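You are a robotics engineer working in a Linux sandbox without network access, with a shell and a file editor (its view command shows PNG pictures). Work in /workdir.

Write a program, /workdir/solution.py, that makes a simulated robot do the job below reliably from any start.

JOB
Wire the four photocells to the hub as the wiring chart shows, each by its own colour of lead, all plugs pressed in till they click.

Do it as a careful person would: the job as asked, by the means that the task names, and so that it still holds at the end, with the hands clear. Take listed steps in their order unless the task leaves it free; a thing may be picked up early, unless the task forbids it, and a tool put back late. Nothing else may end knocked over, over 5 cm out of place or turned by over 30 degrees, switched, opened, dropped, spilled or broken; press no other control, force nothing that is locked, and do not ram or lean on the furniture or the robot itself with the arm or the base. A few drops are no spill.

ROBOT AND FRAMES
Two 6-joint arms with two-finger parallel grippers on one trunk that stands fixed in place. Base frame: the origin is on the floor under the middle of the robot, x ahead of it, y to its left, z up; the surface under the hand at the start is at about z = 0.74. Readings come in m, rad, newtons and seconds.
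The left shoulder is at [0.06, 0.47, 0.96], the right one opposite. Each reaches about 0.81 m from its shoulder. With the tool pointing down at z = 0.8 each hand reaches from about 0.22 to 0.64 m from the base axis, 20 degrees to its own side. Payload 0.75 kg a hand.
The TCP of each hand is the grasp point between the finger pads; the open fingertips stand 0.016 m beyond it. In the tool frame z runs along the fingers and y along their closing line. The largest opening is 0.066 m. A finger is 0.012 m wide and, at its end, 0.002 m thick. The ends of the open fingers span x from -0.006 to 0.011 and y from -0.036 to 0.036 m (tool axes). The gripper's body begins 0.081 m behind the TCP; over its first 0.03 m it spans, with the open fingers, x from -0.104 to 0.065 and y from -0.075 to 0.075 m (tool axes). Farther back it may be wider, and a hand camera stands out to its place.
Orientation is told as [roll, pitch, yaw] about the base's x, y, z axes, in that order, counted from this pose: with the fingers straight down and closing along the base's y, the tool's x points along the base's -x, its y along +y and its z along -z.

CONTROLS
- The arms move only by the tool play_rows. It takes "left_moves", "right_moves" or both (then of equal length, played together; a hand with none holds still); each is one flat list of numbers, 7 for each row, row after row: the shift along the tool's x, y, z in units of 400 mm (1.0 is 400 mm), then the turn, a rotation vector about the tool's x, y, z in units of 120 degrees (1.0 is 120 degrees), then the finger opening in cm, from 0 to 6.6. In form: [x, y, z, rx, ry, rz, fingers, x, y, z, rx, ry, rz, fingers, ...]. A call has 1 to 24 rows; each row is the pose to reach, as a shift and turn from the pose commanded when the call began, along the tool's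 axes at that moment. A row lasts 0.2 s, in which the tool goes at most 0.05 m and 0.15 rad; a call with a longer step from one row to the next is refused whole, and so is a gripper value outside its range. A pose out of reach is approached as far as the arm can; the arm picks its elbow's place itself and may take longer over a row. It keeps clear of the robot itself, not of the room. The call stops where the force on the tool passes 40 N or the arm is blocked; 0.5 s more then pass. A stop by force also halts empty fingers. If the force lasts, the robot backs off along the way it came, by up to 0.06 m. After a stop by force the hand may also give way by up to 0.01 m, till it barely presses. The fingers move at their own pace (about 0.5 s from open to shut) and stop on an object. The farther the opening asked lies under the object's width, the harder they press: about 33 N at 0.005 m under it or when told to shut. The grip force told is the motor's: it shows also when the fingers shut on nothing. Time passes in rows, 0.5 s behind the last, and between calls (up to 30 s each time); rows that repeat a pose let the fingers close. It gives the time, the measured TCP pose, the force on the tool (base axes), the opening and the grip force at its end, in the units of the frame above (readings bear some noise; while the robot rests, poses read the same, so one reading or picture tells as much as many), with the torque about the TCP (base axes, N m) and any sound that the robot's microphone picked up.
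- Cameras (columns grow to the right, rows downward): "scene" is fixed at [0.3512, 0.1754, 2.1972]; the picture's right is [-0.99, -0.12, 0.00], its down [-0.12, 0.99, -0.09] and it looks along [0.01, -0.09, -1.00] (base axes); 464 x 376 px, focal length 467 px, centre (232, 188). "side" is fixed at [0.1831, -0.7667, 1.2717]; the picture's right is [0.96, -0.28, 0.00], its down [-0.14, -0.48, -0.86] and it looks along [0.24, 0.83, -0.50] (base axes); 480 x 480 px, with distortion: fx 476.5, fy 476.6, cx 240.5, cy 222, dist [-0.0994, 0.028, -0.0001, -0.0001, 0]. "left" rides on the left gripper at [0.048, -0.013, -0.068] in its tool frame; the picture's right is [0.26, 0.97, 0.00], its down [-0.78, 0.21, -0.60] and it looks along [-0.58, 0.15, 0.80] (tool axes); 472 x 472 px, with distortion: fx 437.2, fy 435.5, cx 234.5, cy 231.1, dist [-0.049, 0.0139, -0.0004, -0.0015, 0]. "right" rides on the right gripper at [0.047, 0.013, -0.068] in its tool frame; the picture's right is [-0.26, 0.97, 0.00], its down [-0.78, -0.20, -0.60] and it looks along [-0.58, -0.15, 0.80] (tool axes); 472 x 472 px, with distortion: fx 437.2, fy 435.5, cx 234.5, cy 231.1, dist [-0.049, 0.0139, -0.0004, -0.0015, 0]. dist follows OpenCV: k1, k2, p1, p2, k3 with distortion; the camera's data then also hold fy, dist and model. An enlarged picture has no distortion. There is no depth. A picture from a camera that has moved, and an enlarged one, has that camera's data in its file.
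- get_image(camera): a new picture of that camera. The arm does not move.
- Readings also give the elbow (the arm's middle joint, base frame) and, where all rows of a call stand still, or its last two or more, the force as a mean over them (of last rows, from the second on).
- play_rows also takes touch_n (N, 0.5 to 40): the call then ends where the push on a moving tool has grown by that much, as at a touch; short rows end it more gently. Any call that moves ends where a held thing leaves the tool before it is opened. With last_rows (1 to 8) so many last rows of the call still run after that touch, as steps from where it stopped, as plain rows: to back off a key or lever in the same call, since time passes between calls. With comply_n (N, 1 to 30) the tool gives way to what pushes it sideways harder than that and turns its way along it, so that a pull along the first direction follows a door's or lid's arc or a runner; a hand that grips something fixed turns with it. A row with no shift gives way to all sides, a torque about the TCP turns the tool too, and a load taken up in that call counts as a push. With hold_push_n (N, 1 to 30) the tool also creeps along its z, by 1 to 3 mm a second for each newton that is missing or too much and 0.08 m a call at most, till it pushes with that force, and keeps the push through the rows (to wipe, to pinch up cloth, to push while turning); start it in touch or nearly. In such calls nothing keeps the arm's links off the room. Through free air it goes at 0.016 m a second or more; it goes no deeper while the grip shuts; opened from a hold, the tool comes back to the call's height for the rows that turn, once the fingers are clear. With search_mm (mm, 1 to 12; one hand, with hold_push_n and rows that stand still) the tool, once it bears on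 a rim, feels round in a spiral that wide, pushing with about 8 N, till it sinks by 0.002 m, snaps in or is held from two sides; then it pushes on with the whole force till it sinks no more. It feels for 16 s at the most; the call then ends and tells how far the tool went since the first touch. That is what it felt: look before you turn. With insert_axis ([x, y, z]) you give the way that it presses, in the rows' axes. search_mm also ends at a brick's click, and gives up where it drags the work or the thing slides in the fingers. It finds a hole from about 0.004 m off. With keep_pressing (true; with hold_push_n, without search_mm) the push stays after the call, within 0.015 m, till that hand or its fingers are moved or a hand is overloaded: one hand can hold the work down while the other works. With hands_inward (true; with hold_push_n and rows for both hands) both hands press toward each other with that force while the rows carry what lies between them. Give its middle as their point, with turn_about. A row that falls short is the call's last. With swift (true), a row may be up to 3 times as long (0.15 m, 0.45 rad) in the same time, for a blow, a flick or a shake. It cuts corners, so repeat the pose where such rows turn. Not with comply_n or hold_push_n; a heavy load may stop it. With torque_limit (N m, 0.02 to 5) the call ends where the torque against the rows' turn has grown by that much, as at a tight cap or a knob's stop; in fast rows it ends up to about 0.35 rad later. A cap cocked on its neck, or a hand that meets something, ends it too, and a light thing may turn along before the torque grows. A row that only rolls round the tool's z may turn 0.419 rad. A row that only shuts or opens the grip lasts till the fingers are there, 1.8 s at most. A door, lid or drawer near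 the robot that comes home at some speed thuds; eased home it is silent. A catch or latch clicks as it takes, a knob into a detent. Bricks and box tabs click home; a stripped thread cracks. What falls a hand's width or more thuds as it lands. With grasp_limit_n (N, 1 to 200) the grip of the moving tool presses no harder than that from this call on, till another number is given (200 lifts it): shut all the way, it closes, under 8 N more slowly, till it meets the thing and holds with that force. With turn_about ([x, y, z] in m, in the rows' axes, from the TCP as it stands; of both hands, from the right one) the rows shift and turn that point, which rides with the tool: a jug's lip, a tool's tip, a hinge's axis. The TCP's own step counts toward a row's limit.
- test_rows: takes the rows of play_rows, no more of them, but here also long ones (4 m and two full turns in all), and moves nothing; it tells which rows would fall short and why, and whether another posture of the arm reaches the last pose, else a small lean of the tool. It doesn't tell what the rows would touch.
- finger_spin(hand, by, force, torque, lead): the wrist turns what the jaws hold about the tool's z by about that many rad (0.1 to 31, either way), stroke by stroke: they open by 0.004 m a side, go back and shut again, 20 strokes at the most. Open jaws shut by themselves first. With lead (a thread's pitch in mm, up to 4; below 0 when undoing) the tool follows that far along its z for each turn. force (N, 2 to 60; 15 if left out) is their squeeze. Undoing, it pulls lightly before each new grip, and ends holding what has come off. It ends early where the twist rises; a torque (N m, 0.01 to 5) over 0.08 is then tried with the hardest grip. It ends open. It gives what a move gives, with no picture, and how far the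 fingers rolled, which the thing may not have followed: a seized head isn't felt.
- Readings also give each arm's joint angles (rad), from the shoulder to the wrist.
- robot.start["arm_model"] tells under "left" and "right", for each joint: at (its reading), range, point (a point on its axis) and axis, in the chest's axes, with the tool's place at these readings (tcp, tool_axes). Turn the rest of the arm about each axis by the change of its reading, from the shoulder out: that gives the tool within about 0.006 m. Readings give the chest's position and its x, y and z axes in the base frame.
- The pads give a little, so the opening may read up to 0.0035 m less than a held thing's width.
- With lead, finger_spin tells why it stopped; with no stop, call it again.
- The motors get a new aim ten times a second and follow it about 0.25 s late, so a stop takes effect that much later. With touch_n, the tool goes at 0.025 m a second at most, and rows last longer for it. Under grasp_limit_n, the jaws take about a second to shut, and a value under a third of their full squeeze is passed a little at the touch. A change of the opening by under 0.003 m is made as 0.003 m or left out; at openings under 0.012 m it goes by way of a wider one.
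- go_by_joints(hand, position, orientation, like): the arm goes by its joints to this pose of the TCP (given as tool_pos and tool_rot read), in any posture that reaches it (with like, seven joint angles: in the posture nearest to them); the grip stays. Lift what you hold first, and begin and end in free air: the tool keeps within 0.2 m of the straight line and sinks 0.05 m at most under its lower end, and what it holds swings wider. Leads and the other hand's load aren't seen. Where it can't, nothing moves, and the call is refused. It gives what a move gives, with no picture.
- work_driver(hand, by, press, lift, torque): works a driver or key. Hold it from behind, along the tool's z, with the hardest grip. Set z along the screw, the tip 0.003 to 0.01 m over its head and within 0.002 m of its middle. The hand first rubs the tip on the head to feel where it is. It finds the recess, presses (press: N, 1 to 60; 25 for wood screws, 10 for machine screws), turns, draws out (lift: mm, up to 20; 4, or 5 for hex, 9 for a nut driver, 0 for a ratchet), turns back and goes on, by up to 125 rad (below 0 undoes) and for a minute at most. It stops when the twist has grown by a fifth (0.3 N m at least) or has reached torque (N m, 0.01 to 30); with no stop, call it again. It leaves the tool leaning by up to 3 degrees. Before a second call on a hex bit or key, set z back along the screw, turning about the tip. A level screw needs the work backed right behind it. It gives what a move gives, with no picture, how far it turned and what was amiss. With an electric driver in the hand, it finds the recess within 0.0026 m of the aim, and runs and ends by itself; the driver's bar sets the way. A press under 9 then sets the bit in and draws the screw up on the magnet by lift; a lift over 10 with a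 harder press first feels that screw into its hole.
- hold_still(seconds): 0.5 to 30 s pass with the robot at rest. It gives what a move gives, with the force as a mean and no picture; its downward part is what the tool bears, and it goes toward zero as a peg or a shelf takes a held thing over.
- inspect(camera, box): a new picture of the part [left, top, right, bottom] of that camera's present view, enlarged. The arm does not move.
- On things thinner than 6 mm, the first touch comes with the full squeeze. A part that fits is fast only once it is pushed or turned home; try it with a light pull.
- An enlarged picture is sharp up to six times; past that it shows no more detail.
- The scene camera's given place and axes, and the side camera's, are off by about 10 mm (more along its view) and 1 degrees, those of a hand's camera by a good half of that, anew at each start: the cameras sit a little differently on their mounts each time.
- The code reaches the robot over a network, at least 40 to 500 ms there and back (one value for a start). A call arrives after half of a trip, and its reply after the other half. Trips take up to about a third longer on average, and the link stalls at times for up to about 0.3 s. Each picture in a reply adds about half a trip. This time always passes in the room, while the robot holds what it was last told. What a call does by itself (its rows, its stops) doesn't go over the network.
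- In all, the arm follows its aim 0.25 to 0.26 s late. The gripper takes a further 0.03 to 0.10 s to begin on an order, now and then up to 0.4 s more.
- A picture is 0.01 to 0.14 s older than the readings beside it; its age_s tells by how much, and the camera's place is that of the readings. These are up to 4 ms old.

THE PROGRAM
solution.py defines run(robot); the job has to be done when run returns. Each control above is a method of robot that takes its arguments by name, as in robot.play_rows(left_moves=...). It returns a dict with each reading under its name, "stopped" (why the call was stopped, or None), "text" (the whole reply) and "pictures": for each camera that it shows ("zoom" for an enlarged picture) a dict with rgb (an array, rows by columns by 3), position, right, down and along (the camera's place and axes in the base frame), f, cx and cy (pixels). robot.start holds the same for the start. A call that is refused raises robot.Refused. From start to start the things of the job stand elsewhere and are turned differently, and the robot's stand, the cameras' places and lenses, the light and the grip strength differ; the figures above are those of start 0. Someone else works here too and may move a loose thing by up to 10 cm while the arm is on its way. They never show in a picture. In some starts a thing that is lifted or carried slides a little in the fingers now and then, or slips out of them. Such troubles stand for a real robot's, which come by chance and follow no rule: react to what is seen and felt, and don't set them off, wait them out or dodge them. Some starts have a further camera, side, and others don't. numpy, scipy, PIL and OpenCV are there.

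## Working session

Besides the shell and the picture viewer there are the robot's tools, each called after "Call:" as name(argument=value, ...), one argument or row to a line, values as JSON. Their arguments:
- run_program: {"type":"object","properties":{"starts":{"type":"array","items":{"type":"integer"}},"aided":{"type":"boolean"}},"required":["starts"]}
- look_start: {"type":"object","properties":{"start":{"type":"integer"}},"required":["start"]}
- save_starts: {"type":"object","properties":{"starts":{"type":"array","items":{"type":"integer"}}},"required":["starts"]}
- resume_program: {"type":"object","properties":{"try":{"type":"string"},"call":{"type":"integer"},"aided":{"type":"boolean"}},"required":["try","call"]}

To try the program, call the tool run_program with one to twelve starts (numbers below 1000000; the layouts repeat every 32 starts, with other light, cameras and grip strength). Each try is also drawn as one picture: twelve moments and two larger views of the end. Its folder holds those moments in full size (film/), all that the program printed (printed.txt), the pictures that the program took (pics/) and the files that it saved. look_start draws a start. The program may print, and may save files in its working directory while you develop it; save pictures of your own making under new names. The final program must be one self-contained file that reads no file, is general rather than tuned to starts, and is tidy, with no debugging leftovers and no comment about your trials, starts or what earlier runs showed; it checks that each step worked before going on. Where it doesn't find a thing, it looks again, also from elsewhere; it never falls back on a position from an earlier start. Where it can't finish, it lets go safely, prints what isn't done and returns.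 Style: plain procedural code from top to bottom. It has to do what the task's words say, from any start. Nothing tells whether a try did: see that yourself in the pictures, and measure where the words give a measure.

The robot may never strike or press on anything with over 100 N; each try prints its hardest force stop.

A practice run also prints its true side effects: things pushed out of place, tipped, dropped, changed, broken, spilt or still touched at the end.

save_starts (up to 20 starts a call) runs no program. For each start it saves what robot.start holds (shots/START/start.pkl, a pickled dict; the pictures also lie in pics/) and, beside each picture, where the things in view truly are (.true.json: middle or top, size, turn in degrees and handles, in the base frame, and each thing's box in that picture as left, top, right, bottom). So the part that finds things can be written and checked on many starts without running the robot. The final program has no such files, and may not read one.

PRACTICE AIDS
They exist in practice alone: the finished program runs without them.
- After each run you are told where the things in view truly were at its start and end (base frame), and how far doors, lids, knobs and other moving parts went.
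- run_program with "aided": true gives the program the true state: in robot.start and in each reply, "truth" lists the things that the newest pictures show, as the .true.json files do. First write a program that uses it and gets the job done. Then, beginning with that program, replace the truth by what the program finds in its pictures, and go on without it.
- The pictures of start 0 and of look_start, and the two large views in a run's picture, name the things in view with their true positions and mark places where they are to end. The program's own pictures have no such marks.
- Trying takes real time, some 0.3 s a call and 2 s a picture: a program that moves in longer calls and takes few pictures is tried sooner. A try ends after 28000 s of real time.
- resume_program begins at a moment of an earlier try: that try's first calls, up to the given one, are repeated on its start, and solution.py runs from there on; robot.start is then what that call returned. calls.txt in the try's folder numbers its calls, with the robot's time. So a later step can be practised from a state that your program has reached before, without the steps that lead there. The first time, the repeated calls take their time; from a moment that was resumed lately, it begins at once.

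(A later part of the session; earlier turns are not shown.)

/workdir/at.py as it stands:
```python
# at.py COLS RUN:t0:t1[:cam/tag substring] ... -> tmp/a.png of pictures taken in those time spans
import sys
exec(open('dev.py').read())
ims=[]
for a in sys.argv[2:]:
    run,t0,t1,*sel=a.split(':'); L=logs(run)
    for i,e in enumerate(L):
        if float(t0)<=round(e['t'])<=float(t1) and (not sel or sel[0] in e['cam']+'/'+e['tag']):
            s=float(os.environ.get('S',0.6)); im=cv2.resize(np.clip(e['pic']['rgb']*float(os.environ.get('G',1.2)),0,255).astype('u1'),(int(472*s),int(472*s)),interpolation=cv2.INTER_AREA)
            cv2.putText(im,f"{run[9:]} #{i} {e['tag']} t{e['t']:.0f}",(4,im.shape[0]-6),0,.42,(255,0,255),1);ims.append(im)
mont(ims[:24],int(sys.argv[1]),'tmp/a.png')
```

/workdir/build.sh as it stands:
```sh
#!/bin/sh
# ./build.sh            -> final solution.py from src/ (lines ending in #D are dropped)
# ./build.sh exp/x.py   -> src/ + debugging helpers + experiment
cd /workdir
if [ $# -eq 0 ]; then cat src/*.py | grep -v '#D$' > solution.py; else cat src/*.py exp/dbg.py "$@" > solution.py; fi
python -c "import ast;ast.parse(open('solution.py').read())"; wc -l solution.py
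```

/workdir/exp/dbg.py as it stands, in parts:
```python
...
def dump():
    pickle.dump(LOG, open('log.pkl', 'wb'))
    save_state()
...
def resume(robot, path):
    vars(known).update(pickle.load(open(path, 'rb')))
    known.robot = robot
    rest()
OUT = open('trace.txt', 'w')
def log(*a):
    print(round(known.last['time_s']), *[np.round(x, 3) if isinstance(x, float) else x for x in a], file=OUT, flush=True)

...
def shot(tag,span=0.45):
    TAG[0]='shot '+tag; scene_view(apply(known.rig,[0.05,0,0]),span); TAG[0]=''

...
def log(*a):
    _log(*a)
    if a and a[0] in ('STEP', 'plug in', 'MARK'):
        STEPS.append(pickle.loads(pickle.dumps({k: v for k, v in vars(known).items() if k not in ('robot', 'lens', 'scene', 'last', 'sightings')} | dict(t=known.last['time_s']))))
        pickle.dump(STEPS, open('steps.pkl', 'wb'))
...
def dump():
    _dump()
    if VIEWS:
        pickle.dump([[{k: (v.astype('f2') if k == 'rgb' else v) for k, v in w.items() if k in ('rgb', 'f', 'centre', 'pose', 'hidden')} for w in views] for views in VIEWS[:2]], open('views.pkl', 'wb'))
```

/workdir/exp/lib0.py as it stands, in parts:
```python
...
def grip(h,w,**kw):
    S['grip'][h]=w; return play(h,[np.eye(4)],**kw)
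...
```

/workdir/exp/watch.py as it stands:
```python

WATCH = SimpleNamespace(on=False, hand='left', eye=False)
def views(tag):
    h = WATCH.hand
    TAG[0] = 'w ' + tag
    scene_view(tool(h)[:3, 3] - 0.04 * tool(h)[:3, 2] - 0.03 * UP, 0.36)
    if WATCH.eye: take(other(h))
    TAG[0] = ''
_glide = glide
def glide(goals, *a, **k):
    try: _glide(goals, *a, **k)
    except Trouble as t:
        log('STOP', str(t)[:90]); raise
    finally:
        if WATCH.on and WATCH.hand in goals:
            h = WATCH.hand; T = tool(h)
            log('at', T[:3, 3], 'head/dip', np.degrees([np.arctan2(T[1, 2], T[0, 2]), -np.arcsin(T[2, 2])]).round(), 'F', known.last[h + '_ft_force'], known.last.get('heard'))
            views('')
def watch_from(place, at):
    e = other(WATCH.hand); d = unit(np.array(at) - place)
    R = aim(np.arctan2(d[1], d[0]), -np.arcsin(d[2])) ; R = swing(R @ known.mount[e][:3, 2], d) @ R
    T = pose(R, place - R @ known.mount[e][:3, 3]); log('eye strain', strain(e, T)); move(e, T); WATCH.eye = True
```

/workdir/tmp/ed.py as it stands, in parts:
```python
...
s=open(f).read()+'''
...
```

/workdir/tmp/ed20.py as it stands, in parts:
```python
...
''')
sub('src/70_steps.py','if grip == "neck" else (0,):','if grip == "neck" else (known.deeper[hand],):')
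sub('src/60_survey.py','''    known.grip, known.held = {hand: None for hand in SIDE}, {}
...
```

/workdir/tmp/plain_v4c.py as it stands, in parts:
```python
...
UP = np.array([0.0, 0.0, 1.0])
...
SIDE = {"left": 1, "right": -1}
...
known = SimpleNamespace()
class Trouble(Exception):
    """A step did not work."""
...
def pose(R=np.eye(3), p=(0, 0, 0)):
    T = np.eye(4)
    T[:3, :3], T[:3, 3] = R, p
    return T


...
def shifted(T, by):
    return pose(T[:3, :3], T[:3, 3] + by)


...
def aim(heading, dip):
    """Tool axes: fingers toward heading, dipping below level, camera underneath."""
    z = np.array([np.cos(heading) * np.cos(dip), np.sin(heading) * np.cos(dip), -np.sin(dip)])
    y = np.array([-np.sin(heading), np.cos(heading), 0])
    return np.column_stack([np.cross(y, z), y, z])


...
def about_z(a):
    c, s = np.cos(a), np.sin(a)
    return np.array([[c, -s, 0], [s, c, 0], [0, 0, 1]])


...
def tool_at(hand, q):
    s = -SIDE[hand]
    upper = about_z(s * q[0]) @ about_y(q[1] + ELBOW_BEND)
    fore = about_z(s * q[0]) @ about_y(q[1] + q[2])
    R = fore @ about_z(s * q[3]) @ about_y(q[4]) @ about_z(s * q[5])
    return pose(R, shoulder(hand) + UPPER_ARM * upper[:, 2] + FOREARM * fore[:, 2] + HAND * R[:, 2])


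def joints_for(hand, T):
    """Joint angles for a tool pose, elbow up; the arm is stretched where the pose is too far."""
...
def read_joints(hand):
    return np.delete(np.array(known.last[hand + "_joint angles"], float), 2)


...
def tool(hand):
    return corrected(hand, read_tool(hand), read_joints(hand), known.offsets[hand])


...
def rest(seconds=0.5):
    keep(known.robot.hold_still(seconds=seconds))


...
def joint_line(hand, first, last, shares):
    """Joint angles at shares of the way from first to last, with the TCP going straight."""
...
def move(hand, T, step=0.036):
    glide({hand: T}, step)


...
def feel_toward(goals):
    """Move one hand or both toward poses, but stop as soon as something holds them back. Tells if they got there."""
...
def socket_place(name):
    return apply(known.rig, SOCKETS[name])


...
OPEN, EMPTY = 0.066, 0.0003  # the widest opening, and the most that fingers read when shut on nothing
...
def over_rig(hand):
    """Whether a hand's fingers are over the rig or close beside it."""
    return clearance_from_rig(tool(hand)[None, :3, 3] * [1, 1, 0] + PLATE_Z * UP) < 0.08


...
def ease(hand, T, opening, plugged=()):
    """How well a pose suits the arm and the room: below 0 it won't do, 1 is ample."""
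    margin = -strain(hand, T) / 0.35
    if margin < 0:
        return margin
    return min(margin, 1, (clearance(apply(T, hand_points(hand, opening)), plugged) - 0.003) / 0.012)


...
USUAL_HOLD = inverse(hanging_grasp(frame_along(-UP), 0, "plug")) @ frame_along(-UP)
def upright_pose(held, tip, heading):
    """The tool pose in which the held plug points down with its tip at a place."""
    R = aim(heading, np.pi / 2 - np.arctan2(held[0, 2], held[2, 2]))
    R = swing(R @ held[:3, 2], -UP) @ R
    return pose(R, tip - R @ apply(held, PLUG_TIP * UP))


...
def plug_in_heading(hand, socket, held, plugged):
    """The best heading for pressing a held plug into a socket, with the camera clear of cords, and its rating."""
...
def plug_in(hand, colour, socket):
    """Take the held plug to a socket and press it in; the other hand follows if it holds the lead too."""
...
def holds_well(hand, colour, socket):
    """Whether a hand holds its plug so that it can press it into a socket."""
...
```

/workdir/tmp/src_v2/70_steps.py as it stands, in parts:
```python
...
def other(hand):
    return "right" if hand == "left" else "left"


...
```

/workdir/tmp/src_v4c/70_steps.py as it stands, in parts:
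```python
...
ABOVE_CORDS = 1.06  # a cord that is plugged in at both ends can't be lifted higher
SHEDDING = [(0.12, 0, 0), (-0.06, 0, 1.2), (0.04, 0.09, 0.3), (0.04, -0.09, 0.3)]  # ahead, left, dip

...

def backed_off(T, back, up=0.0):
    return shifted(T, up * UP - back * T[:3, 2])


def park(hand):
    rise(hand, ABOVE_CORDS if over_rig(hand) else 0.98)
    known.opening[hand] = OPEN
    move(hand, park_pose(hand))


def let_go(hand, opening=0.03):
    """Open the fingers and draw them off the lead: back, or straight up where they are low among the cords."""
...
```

View /workdir/tmp/a.png

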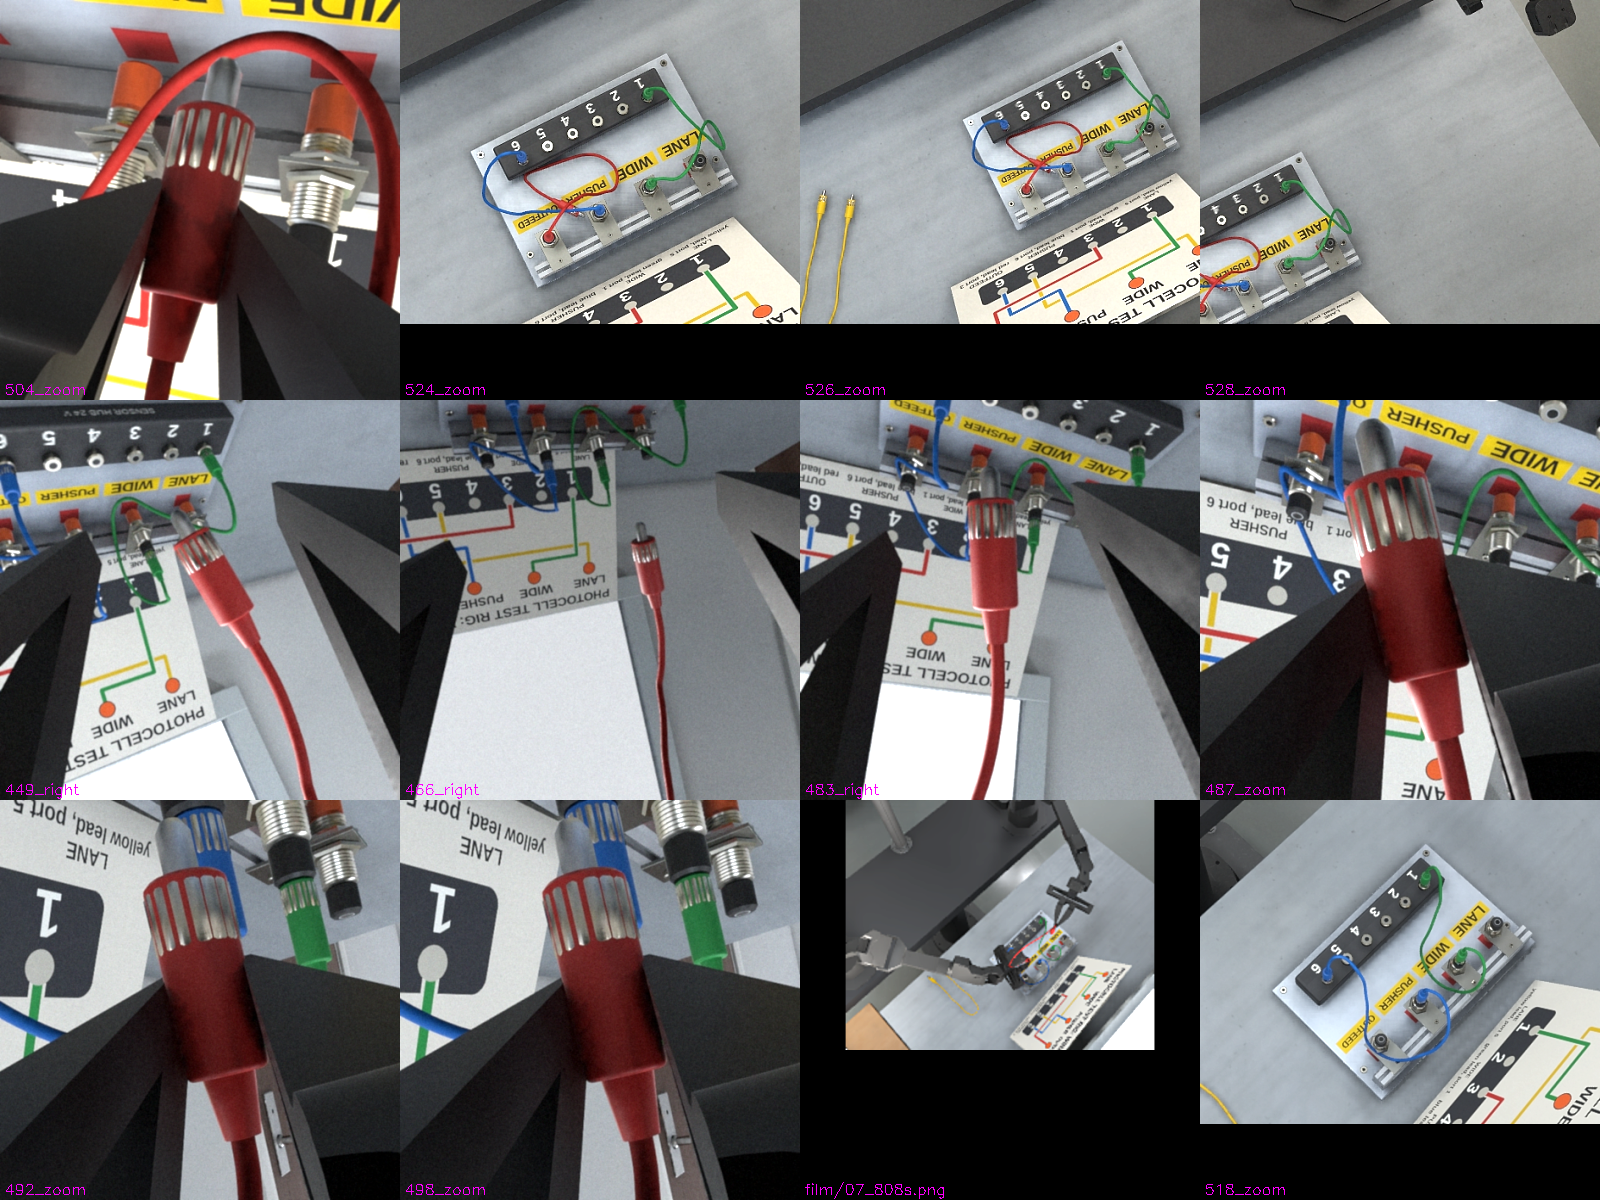

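```bash
cd /workdir && cat > exp/e31.py <<'E'
_play = play
def play(steps, **o):
    try: _play(steps, **o)
    finally:
        log('  rows', {h: len(r) for h, r in steps.items()}, 'q', np.degrees(read_joints('right')).round(1), known.last['right_ft_force'], known.last['left_ft_force'], tool('left')[:3, 3], known.last['stopped'])
def run(robot):
    resume(robot, '/workdir/runs/062_start1040/state0.pkl')
    known.seated = {'WIDE': 'green', 'port 1': 'green', 'PUSHER': 'blue', 'port 6': 'blue'}
    known.opening = {h: 0 for h in SIDE}; known.grip = {'left': 'neck', 'right': 'plug'}
    known.held = {'right': USUAL_HOLD, 'left': USUAL_HOLD}
    try:
        log(holds_well('right', 'red', 'OUTFEED'), known.held['right'])
        WATCH.on = True; WATCH.hand = 'right'; WATCH.eye = True
        heading, _ = plug_in_heading('right', 'OUTFEED', known.held['right'], known.seated)
        G = upright_pose(known.held['right'], socket_place('OUTFEED') + 0.022 * UP, heading)
        log('goal', G[:3, 3], np.degrees(joints_for('right', G) - known.offsets['right']).round(1))
        plug_in('right', 'red', 'OUTFEED')
    except Exception as e:
        import traceback; traceback.print_exc(file=OUT); print('CRASH', repr(e)); log(known.last['text'])
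    dump()
E
./build.sh exp/watch.py exp/e31.py
```

```text
2231 solution.py
```

Call:
resume_program(
  try="061_start1040",
  call=440,
  aided=true,
)

```text
start 1040: the program ran to its end; ended at 793 s after 11 calls; force stops 0; side effects: red cell lead a is still touched; red cell lead is still touched; picture: runs/065_start1040/film.png
truly, at the start (base frame, m): yellow lead middle [0.424, -0.258, 0.743]; yellow plug middle [0.296, -0.244, 0.746], turned -82.0 degrees; yellow plug middle [0.303, -0.291, 0.746], turned -82.0 degrees; green lead middle [0.59, 0.295, 0.743]; green plug middle [0.473, 0.346, 0.746], turned -103.0 degrees; green plug middle [0.462, 0.3, 0.746], turned -103.0 degrees; blue lead middle [0.591, 0.432, 0.743]; blue plug middle [0.47, 0.474, 0.746], turned -98.0 degrees; blue plug middle [0.463, 0.427, 0.746], turned -98.0 degrees; red lead middle [0.585, -0.179, 0.743]; red plug middle [0.465, -0.167, 0.746], turned -94.0 degrees; red plug middle [0.461, -0.215, 0.746], turned -94.0 degrees
truly, at the end (base frame, m): yellow lead middle [0.424, -0.258, 0.743]; yellow plug middle [0.296, -0.244, 0.746], turned -82.0 degrees; yellow plug middle [0.303, -0.291, 0.746], turned -82.0 degrees; green lead middle [0.533, 0.122, 0.829]; green plug middle [0.562, 0.117, 0.838], turned -95.0 degrees; green plug middle [0.45, 0.175, 0.801], turned -24.0 degrees; blue lead middle [0.546, -0.004, 0.84]; blue plug middle [0.562, 0.043, 0.837], turned -96.0 degrees; blue plug middle [0.45, -0.015, 0.801], turned 64.0 degrees; red lead middle [0.536, -0.008, 1.025]; red plug middle [0.542, -0.008, 0.873], turned 154.0 degrees; red plug middle [0.538, 0.095, 1.026], turned 103.0 degrees; wiring chart middle [0.755, -0.011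, 0.873], turned -87.0 degrees
CRASH Trouble('stopped in row 3 (right hand): the arm was blocked; the commanded pose is now the measured one')
```

```bash
cd /workdir && head -60 runs/065_start1040/trace.txt | cut -c1-260; S=0.8 G=1.4 python at.py 4 065_start1040:0:9999:/w
```

```text
783 held [ 7.4543  0.3134 12.8666] [ 0.8364 -0.0181  0.5478] tip moved [ 2.6886 -0.1383 -1.2301] 0.795
783 hold 0.008 0.734
783 True [[ 0.0153 -0.5479  0.8364  0.0075]
 [ 0.9998  0.0004 -0.0181  0.0003]
 [ 0.0095  0.8365  0.5478  0.0129]
 [ 0.      0.      0.      1.    ]]
783 goal [ 0.5603 -0.0337  0.8825] [ 31.5  45.8  70.9  69.4  35.1 -88.4]
783 plug in right OUTFEED 70.0 0.734
788   rows {'right': 18, 'left': 18} q [ 35.5  40.   66.7  57.5  39.7 -73.3] [-9.0, 3.4, 3.7] [-12.7, -6.5, -5.7] [0.5341 0.1175 1.1524] None
788 at [0.5288 0.0016 0.9565] head/dip [75. 33.] F [-9.0, 3.4, 3.7] None
790   rows {'right': 4, 'left': 4} q [ 34.6  45.6  70.2  69.4  35.3 -89.2] [1.7, 20.5, 7.8] [-1.7, -16.5, -3.1] [0.544  0.1109 1.0949] None
790 at [ 0.5376 -0.0051  0.8893] head/dip [74. 32.] F [1.7, 20.5, 7.8] None
792 HEARD None STOP stopped in row 3 (right hand): the arm was blocked; the commanded pose is now the measured one
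792   rows {'right': 3} q [ 34.1  45.6  70.8  69.4  35.4 -89.3] [-5.7, -2.7, 0.5] [-0.2, -1.7, 0.6] [0.5391 0.1032 1.0928] stopped in row 3 (right hand): the arm was blocked; the commanded pose is now the measured one
792 STOP stopped in row 3 (right hand): the arm was blocked; the commanded pose is now the measured
792 at [ 0.5399 -0.0109  0.8852] head/dip [73. 33.] F [-5.7, -2.7, 0.5] None
Traceback (most recent call last):
  File "solution.py", line 2228, in run
    plug_in('right', 'red', 'OUTFEED')
    ~~~~~~~^^^^^^^^^^^^^^^^^^^^^^^^^^^
  File "solution.py", line 1899, in plug_in
    press_home(hand, colour, socket, heading)
    ~~~~~~~~~~^^^^^^^^^^^^^^^^^^^^^^^^^^^^^^^
  File "solution.py", line 1872, in press_home
    while not try_socket(hand, colour, socket, heading, OFFSETS[misses]):
              ~~~~~~~~~~^^^^^^^^^^^^^^^^^^^^^^^^^^^^^^^^^^^^^^^^^^^^^^^^
  File "solution.py", line 1846, in try_socket
    move(hand, upright_pose(known.held[hand], place + 0.022 * UP, heading), 0.015)
    ~~~~^^^^^^^^^^^^^^^^^^^^^^^^^^^^^^^^^^^^^^^^^^^^^^^^^^^^^^^^^^^^^^^^^^^^^^^^^^
  File "solution.py", line 246, in move
    glide({hand: T}, step)
    ~~~~~^^^^^^^^^^^^^^^^^
  File "solution.py", line 2200, in glide
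    try: _glide(goals, *a, **k)
         ~~~~~~^^^^^^^^^^^^^^^^
  File "solution.py", line 241, in glide
    play({hand: [inverse(path[first]) @ T for T in path[first + 1:first + 25]] for hand, path in paths.items()},
    ~~~~^^^^^^^^^^^^^^^^^^^^^^^^^^^^^^^^^^^^^^^^^^^^^^^^^^^^^^^^^^^^^^^^^^^^^^^^^^^^^^^^^^^^^^^^^^^^^^^^^^^^^^^^
  File "solution.py", line 2214, in play
    try: _play(steps, **o)
         ~~~~~^^^^^^^^^^^^
  File "solution.py", line 184, in play
    raise Trouble(stopped)
<run_path>.Trouble: stopped in row 3 (right hand): the arm was blocked; the commanded pose is now the measured one
792 time_s: 792.3
left_tool_pos: [0.5394, 0.1, 1.0966]
left_tool_rot: [0.088, -1.307, -1.381]
left_ft_force: [-0.2, -1.7, 0.6]
left_wrist_torque: [-0.06, 0.04, 0.09]
left_width: 0.0014
left_grip_force: 32.7
left_joint angles: [0.41, 0.398, 0.0, 1.391, 1.41, 0.855, -1.658]
left_elbow: [0.2171, 0.4021, 1.2131]
right_tool_pos: [0.5399, -0.0146, 0.8849]
right_tool_rot: [0.024, -0.995, 1.269]
right_ft_force: [-5.7, -2.7, 0.5]
right_wrist_torque: [-0.21, -0.12, -0.02]
right_width: 0.0116
```

View /workdir/tmp/a.png

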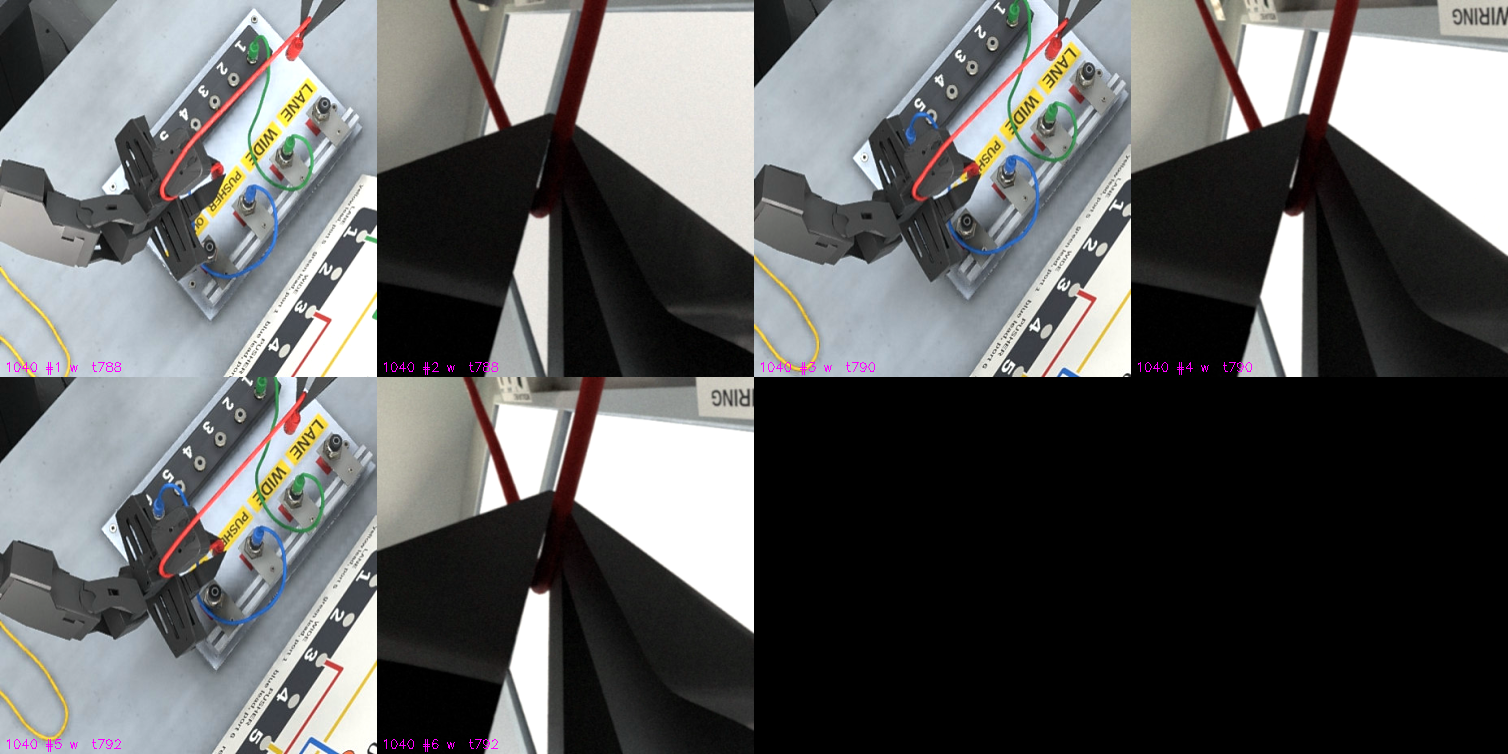

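```bash
cd /workdir
python - <<'E'
import glob,re,os
for d in sorted(glob.glob('runs/0[3-5]*_start*')):
    f=d+'/trace.txt'
    if not os.path.exists(f) or not os.path.exists(d+'/calls.txt'): continue
    L=[l for l in open(f) if re.search('CLICK|FELT|STEP|pop|TROUBLE|PULLED|ALL DONE',l)]
    C=[(int(l.split()[0]),float(l.split()[1])) for l in open(d+'/calls.txt') if l[0].isdigit()]
    for i,(a,b) in enumerate(zip(L,L[1:])):
        if 'CLICK' in a and ('FELT' in b or 'pop' in b) and int(b.split()[0])-int(a.split()[0])<16:
            t=int(a.split()[0]); c=min(C,key=lambda c:abs(c[1]-t))
            n=0
            while i+1+n<len(L) and 'FELT' in L[i+1+n]: n+=1
            print(d[5:],c,a.strip()[:22],'|',re.sub(r'array|\s+',' ',b)[:62],'| n',n,L[i+1+n].strip()[:40] if i+1+n<len(L) else '', os.path.exists(d+'/steps.pkl'), os.path.exists(d+'/state0.pkl'))
E
```

```text
036_start12 (163, 304.6) 305 CLICK port 1 [0. 0 | 314 FELT right [0.3442 0.0193 0.9525] [0.3418 0.0221 1.06 ] [- | n 1 343 STEP blue ['right', 'left'] {'left': True True
036_start12 (287, 541.1) 541 CLICK port 6 [0. 0 | 548 FELT right [ 0.3505 -0.1693 0.8763] [ 0.3495 -0.1692 1.06  | n 4 587 STEP red ['right'] {'left': None, 'r True True
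036_start16 (415, 591.6) 592 CLICK port 3 [0. 0 | 598 FELT right [0.4431 0.0999 0.8787] [0.4441 0.0993 1.06 ] [1 | n 4 623 TROUBLE a cord holds the right hand  True True
036_start17 (303, 553.5) 554 CLICK port 3 [0. 0 | 560 FELT left [0.3857 0.1621 0.8783] [0.387 0.1579 1.06 ] [0.0 | n 2 588 STEP blue ['left'] {'left': None, 'r True True
036_start17 (430, 784.5) 784 CLICK port 6 [0. 0 | 791 FELT left [0.3887 0.0394 0.8818] [0.389 0.04 1.06 ] [-1.3, | n 1 821 STEP yellow ['left'] {'left': None,  True True
036_start17 (557, 1011.9) 1012 CLICK port 5 [0.  | 1018 FELT left [0.3894 0.085 0.8666] [0.3884 0.0787 1.06 ] [0. | n 1 1048 ALL DONE True True
036_start19 (715, 1313.1) 1313 CLICK port 6 [0.  | 1319 FELT left [ 0.2964 -0.0053 0.8597] [ 0.301 -0.0078 1.06 ] | n 2 1333 TROUBLE a cord holds the left hand  True True
036_start19 (893, 1630.0) 1630 CLICK port 5 [0.  | 1637 FELT left [0.2947 0.0314 0.8774] [0.2989 0.0298 1.06 ] [0 | n 4 1680 STEP red ['left'] {'left': None, 'r True True
036_start21 (541, 794.4) 794 CLICK port 5 [0. 0 | 800 FELT left [ 0.3874 -0.0666 0.8789] [ 0.3899 -0.0699 1.06 ] | n 9 853 TROUBLE a cord holds the left hand b True True
036_start23 (287, 457.1) 457 CLICK port 6 [0. 0 | 463 FELT right [ 0.353 -0.1772 0.8793] [ 0.3523 -0.1737 1.06 ] | n 2 487 STEP red ['right'] {'left': None, 'r True True
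036_start23 (419, 681.4) 681 CLICK port 3 [0. 0 | 688 FELT right [ 0.3451 -0.0557 0.8922] [ 0.3484 -0.0559 1.06  | n 1 716 STEP yellow ['left', 'right'] {'left True True
036_start24 (284, 403.5) 404 CLICK port 6 [0. 0 | 410 FELT left [0.4476 0.0012 0.8851] [ 0.4507 -0.0039 1.06 ] [ | n 5 451 STEP red ['right'] {'left': None, 'r True True
036_start24 (629, 870.1) 870 CLICK OUTFEED [0.  | 881 FELT left [ 0.557 -0.0257 1.0304] [ 0.5583 -0.0267 1.06 ]  | n 5 895 TROUBLE a cord holds the left hand b True True
036_start24 (959, 1342.1) 1342 CLICK port 5 [0.  | 1348 FELT left [0.4518 0.033 0.8756] [0.4507 0.0309 1.06 ] [-2 | n 5 1368 TROUBLE a cord holds the left hand  True True
036_start4 (478, 793.4) 793 CLICK OUTFEED [0.  | 804 FELT left [ 0.4109 -0.1291 1.0486] [ 0.4101 -0.1298 1.06 ] | n 4 821 STEP red ['right', 'left'] {'left':  True True
037_start4 (164, 269.3) 269 CLICK port 1 [0. 0 | 277 FELT right [0.3006 0.057 0.88 ] [0.3065 0.0665 1.06 ] [-0. | n 5 347 STEP blue ['right', 'left'] {'left': True True
039_start36 (404, 600.4) 600 CLICK port 1 [0. 0 | 611 FELT right [0.3014 0.0606 0.9755] [0.3055 0.0665 1.06 ] [0 | n 2 648 STEP blue ['right'] {'left': None, ' True True
041_start74 (541, 918.6) 919 CLICK port 5 [0. 0 | 926 FELT right [ 0.4342 -0.1256 0.8909] [ 0.4441 -0.125 1.06 ] | n 1 958 ALL DONE True True
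057_start170 (499, 821.4) 821 CLICK port 1 [0. 0 | 831 FELT [('right',  ([0.4466, 0.0151, 0.941 ]),  ([0.453 , 0. | n 1 855 STEP blue ['right'] {'left': None, ' True True
```

```bash
cd /workdir && cat > exp/cases.py <<'E'

CASES = {  # time: run, call, hand, socket
    526.9: ('061_start1048', 289, 'left', 'port 6'), 1186: ('061_start1039', 633, 'left', 'port 5'), 894: ('061_start1039', 465, 'left', 'port 3'),
    304.6: ('036_start12', 163, 'right', 'port 1'), 541.1: ('036_start12', 287, 'right', 'port 6'), 591.6: ('036_start16', 415, 'right', 'port 3'),
    553.5: ('036_start17', 303, 'left', 'port 3'), 784.5: ('036_start17', 430, 'left', 'port 6'), 1011.9: ('036_start17', 557, 'left', 'port 5'),
    1313.1: ('036_start19', 715, 'left', 'port 6'), 794.4: ('036_start21', 541, 'left', 'port 5'), 457.1: ('036_start23', 287, 'right', 'port 6'),
    681.4: ('036_start23', 419, 'right', 'port 3'), 403.5: ('036_start24', 284, 'left', 'port 6'), 1342.1: ('036_start24', 959, 'left', 'port 5'),
    269.3: ('037_start4', 164, 'right', 'port 1'), 600.4: ('039_start36', 404, 'right', 'port 1'), 918.6: ('041_start74', 541, 'right', 'port 5'),
    821.4: ('057_start170', 499, 'right', 'port 1')}
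WIRING = {'red': ('OUTFEED', 'port 3'), 'green': ('WIDE', 'port 1'), 'blue': ('PUSHER', 'port 6'), 'yellow': ('LANE', 'port 5')}
def load_case(robot):
    t = robot.start['time_s']; name, call, hand, socket = CASES[min(CASES, key=lambda k: abs(k - t))]
    colour = next(c for c in WIRING if socket in WIRING[c])
    known.deeper = dict.fromkeys(SIDE, 0); known.failures = Counter(); known.sounds = Counter()
    if name.startswith('061'):
        resume(robot, f'/workdir/runs/062{name[3:]}/state0.pkl')
        done = {289: ('green', 'blue'), 465: ('green', 'blue', 'red'), 633: ('green', 'blue', 'yellow')}[call]
        known.seated = {s: c for c in done for s in WIRING[c]}
        if call == 633: known.seated['OUTFEED'] = 'red'
        known.held = {hand: USUAL_HOLD}
    else:
        vars(known).update(pickle.load(open(f'/workdir/runs/{name}/state0.pkl', 'rb')))
        vars(known).update([s for s in pickle.load(open(f'/workdir/runs/{name}/steps.pkl', 'rb')) if s['t'] <= t][-1])
        known.robot = robot; known.sounds = Counter(); rest()
        known.seated[socket] = colour
    known.grip = {hand: 'plug', other(hand): None}; known.opening = {hand: 0, other(hand): OPEN}; known.troubles = 0
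    known.wound = {h: np.zeros(6) for h in SIDE}
    known.between = np.mean([socket_place(s) for s in WIRING[colour]], axis=0)
    WATCH.hand = hand; log('CASE', name, call, hand, socket, known.seated)
    return hand, colour, socket
E
cat > exp/e32.py <<'E'
def run(robot):
    try:
        hand, colour, socket = load_case(robot)
        WATCH.on = True; views('start')
        let_go(hand, 0.024); WATCH.on = False
        park(hand); log('FREE', known.sounds); shot('end')
    except Exception as e:
        import traceback; traceback.print_exc(file=OUT); print('CRASH', repr(e))
    dump()
E
python - <<'E'
p='src/70_steps.py'; s=open(p).read()
a=s.index('SHEDDING = '); b=s.index('def backed_off')
new='''# Ways to shed a cord: where the camera goes (ahead, left) from between the lead's sockets, and the fingers' dip.
# Going ahead with level fingers frees the camera; drawing back with dipping fingers frees a finger.
SHEDDING = [(0.02, 0, 0), (-0.1, 0, 0.9), (0.03, 0.05, 0), (-0.06, -0.06, 1.3), (0.03, -0.05, 0), (-0.06, 0.06, 1.3),
            (0.07, 0, 0), (0, 0, 1.5)]


def slack_pose(hand, heading, ahead, left, dip):
    """The lowest pose for a way of shedding that the hand can go straight to, or None."""
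    R, start = aim(heading, dip), joints_for(hand, tool(hand))
    spot = known.between * [1, 1, 0] + about_z(heading) @ [ahead, left, 0] - R @ known.mount[hand][:3, 3]
    for z in np.arange(0.84, 0.97, 0.01):
        T = pose(R, spot + z * UP)
        line = joint_line(hand, start, joints_for(hand, T), [0.4, 0.6, 0.8, 1])
        if min(ease(hand, tool_at(hand, q), known.opening[hand], known.seated) for q in line) > 0.2:
            return T
    return None


def rise(hand, z):
    """Go straight up to a height. Over the rig the hand feels its way, and sheds a cord that holds it back."""
    def goal():
        return shifted(tool(hand), (z - tool(hand)[2, 3]) * UP)

    if tool(hand)[2, 3] > z - 0.03:
        return
    if not (over_rig(hand) and (known.seated or known.grip[hand] == "cord")):
        move(hand, goal())
    elif not feel_toward({hand: goal()}):
        heading = np.arctan2(*tool(hand)[1::-1, 2])
        for way in SHEDDING:
            slack = slack_pose(hand, heading, *way)
            log("SHED", way, slack is not None)  #D
            if slack is not None:
                feel_toward({hand: slack})
                low, z = tool(hand), max(z, tool(hand)[2, 3] + 0.08)
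                if feel_toward({hand: goal()}):
                    return
                move(hand, low, 0.01)
        raise Trouble(f"a cord holds the {hand} hand back")


'''
open(p,'w').write(s[:a]+new+s[b:])
E
cat > cs.sh <<'E'
#!/bin/sh
# cs.sh RUN... : story of shedding tests
for r in "$@"; do for d in runs/${r}_start*; do printf "%s " ${d#runs/}; grep -E "CASE|SHED|FELT|FREE|pop|Trouble|Error|passed its|blocked|UNPLUG" $d/trace.txt | sed -E "s/^[0-9]+ //; s/\{.*//; s/FELT \[\('[a-z]+', array\(\[ *[-0-9.]+ *, *[-0-9.]+ *, *([0-9.]{4}).*, *([0-9.]+) *\]\), \[.*/x\1>\2/; s/SHED //; s/ True//; s/, /,/g" | cut -c1-70 | tr '\n' ' '; echo; done; done
E
chmod +x cs.sh; ./build.sh exp/watch.py exp/cases.py exp/e32.py; grep -E "^46[3-8] |^63[2-4] " runs/061_start1039/calls.txt
```

```text
2264 solution.py
463 889.4 s play_rows
464 892.3 s play_rows
465 894.0 s play_rows
466 896.0 s play_rows
467 906.5 s play_rows
468 907.7 s hold_still
632 1184.6 s play_rows
633 1186.3 s play_rows
634 1187.4 s play_rows
```

Call:
resume_program(
  try="061_start1048",
  call=289,
  aided=true,
)

```text
start 1048: the program ran to its end; ended at 574 s after 27 calls; force stops 0; side effects: none; picture: runs/066_start1048/film.png
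truly, at the start (base frame, m): yellow lead middle [0.598, -0.238, 0.743]; yellow plug middle [0.47, -0.241, 0.746], turned -78.0 degrees; yellow plug middle [0.48, -0.288, 0.746], turned -78.0 degrees; green lead middle [0.51, 0.34, 0.743]; green plug middle [0.383, 0.327, 0.746], turned -74.0 degrees; green plug middle [0.396, 0.281, 0.746], turned -74.0 degrees; blue lead middle [0.546, 0.514, 0.743]; blue plug middle [0.428, 0.464, 0.746], turned -56.0 degrees; blue plug middle [0.455, 0.424, 0.746], turned -56.0 degrees; red lead middle [0.453, -0.188, 0.743]; red plug middle [0.354, -0.123, 0.746], turned -127.0 degrees; red plug middle [0.324, -0.161, 0.746], turned -127.0 degrees
truly, at the end (base frame, m): yellow lead middle [0.598, -0.238, 0.743]; yellow plug middle [0.47, -0.241, 0.746], turned -78.0 degrees; yellow plug middle [0.48, -0.288, 0.746], turned -78.0 degrees; green lead middle [0.52, 0.2, 0.854]; green plug middle [0.45, 0.176, 0.802], turned 93.0 degrees; green plug middle [0.562, 0.117, 0.837], turned -100.0 degrees; blue lead middle [0.507, 0.053, 0.867]; blue plug middle [0.451, -0.015, 0.803], turned 67.0 degrees; blue plug middle [0.562, 0.043, 0.838], turned -96.0 degrees; red lead middle [0.453, -0.188, 0.743]; red plug middle [0.354, -0.123, 0.746], turned -127.0 degrees; red plug middle [0.324, -0.161, 0.746], turned -127.0 degrees; long belt module middle [0.285, -0.735, 0.747], turned -88.0 degrees; short belt module middle [0.375, -0.72, 0.747], turned -91.0 degrees; long belt module middle [0.465, -0.735, 0.747], turned -91.0 degrees; long belt module middle [0.375, -0.835, 0.747], turned -93.0 degrees
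```

Call:
resume_program(
  try="061_start1039",
  call=633,
  aided=true,
)

```text
start 1039: the program ran to its end; ended at 1292 s after 58 calls; force stops 0; side effects: yellow cell lead is still touched; blue cell lead is still touched; picture: runs/067_start1039/film.png
truly, at the start (base frame, m): yellow lead middle [0.441, -0.35, 0.743]; yellow plug middle [0.352, -0.258, 0.746], turned -125.0 degrees; yellow plug middle [0.325, -0.297, 0.746], turned -125.0 degrees; green lead middle [0.369, 0.368, 0.743]; green plug middle [0.241, 0.37, 0.746], turned -80.0 degrees; green plug middle [0.249, 0.323, 0.746], turned -80.0 degrees; blue lead middle [0.471, 0.435, 0.743]; blue plug middle [0.347, 0.469, 0.746], turned -94.0 degrees; blue plug middle [0.343, 0.421, 0.746], turned -94.0 degrees; red lead middle [0.429, -0.059, 0.743]; red plug middle [0.299, -0.07, 0.746], turned -64.0 degrees; red plug middle [0.32, -0.113, 0.746], turned -64.0 degrees; wiring chart middle [0.641, 0.047, 0.873], turned -90.0 degrees
truly, at the end (base frame, m): yellow lead middle [0.423, 0.15, 0.91]; yellow plug middle [0.351, 0.073, 0.802], turned 147.0 degrees; yellow plug middle [0.462, 0.24, 0.838], turned 89.0 degrees; green lead middle [0.423, 0.237, 0.842]; green plug middle [0.35, 0.225, 0.802], turned 8.0 degrees; green plug middle [0.462, 0.167, 0.837], turned -110.0 degrees; blue lead middle [0.419, 0.046, 0.874]; blue plug middle [0.35, 0.035, 0.801], turned -129.0 degrees; blue plug middle [0.461, 0.095, 0.839], turned -71.0 degrees; red lead middle [0.417, 0.078, 0.79]; red plug middle [0.462, 0.019, 0.837], turned -100.0 degrees; red plug middle [0.435, 0.062, 0.755], turned -56.0 degrees; wiring chart middle [0.641, 0.047, 0.873], turned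 -90.0 degrees; short belt module middle [0.275, -0.67, 0.747], turned -91.0 degrees; long belt module middle [0.185, -0.685, 0.747], turned -88.0 degrees; long belt module middle [0.365, -0.685, 0.747], turned -91.0 degrees
CRASH Trouble('a cord holds the left hand back')
```

```bash
cd /workdir; ./cs.sh 066 067
```

```text
066_start1048 CASE 061_start1048 289 left port 6  x0.84>1.06 (0.02,0,0) x0.84>0.9404 x0.85>1.06 (-0.1,0,0.9) x0.91>1.06 (0.03,0.05,0) False (-0.06,-0.06,1.3) FREE Counter() 
067_start1039 CASE 061_start1039 633 left port 5  x0.94>1.06 (0.02,0,0) x0.97>1.06 (-0.1,0,0.9) x0.95>1.06 (0.03,0.05,0) False (-0.06,-0.06,1.3) x0.95>1.06 (0.03,-0.05,0) x0.92>1.06 (-0.06,0.06,1.3) x0.90>0.8878 x0.90>1.06 (0.07,0,0) x0.92>1.06 (0,0,1.5) x0.88>0.8964 x0.88>1.06     raise Trouble(f"a cord holds the  <run_path>.Trouble: a cord holds the left hand back 
```

```bash
cd /workdir && S=0.62 G=1.4 python at.py 6 067_start1039:0:9999:/w
```

```text
(no output)
```

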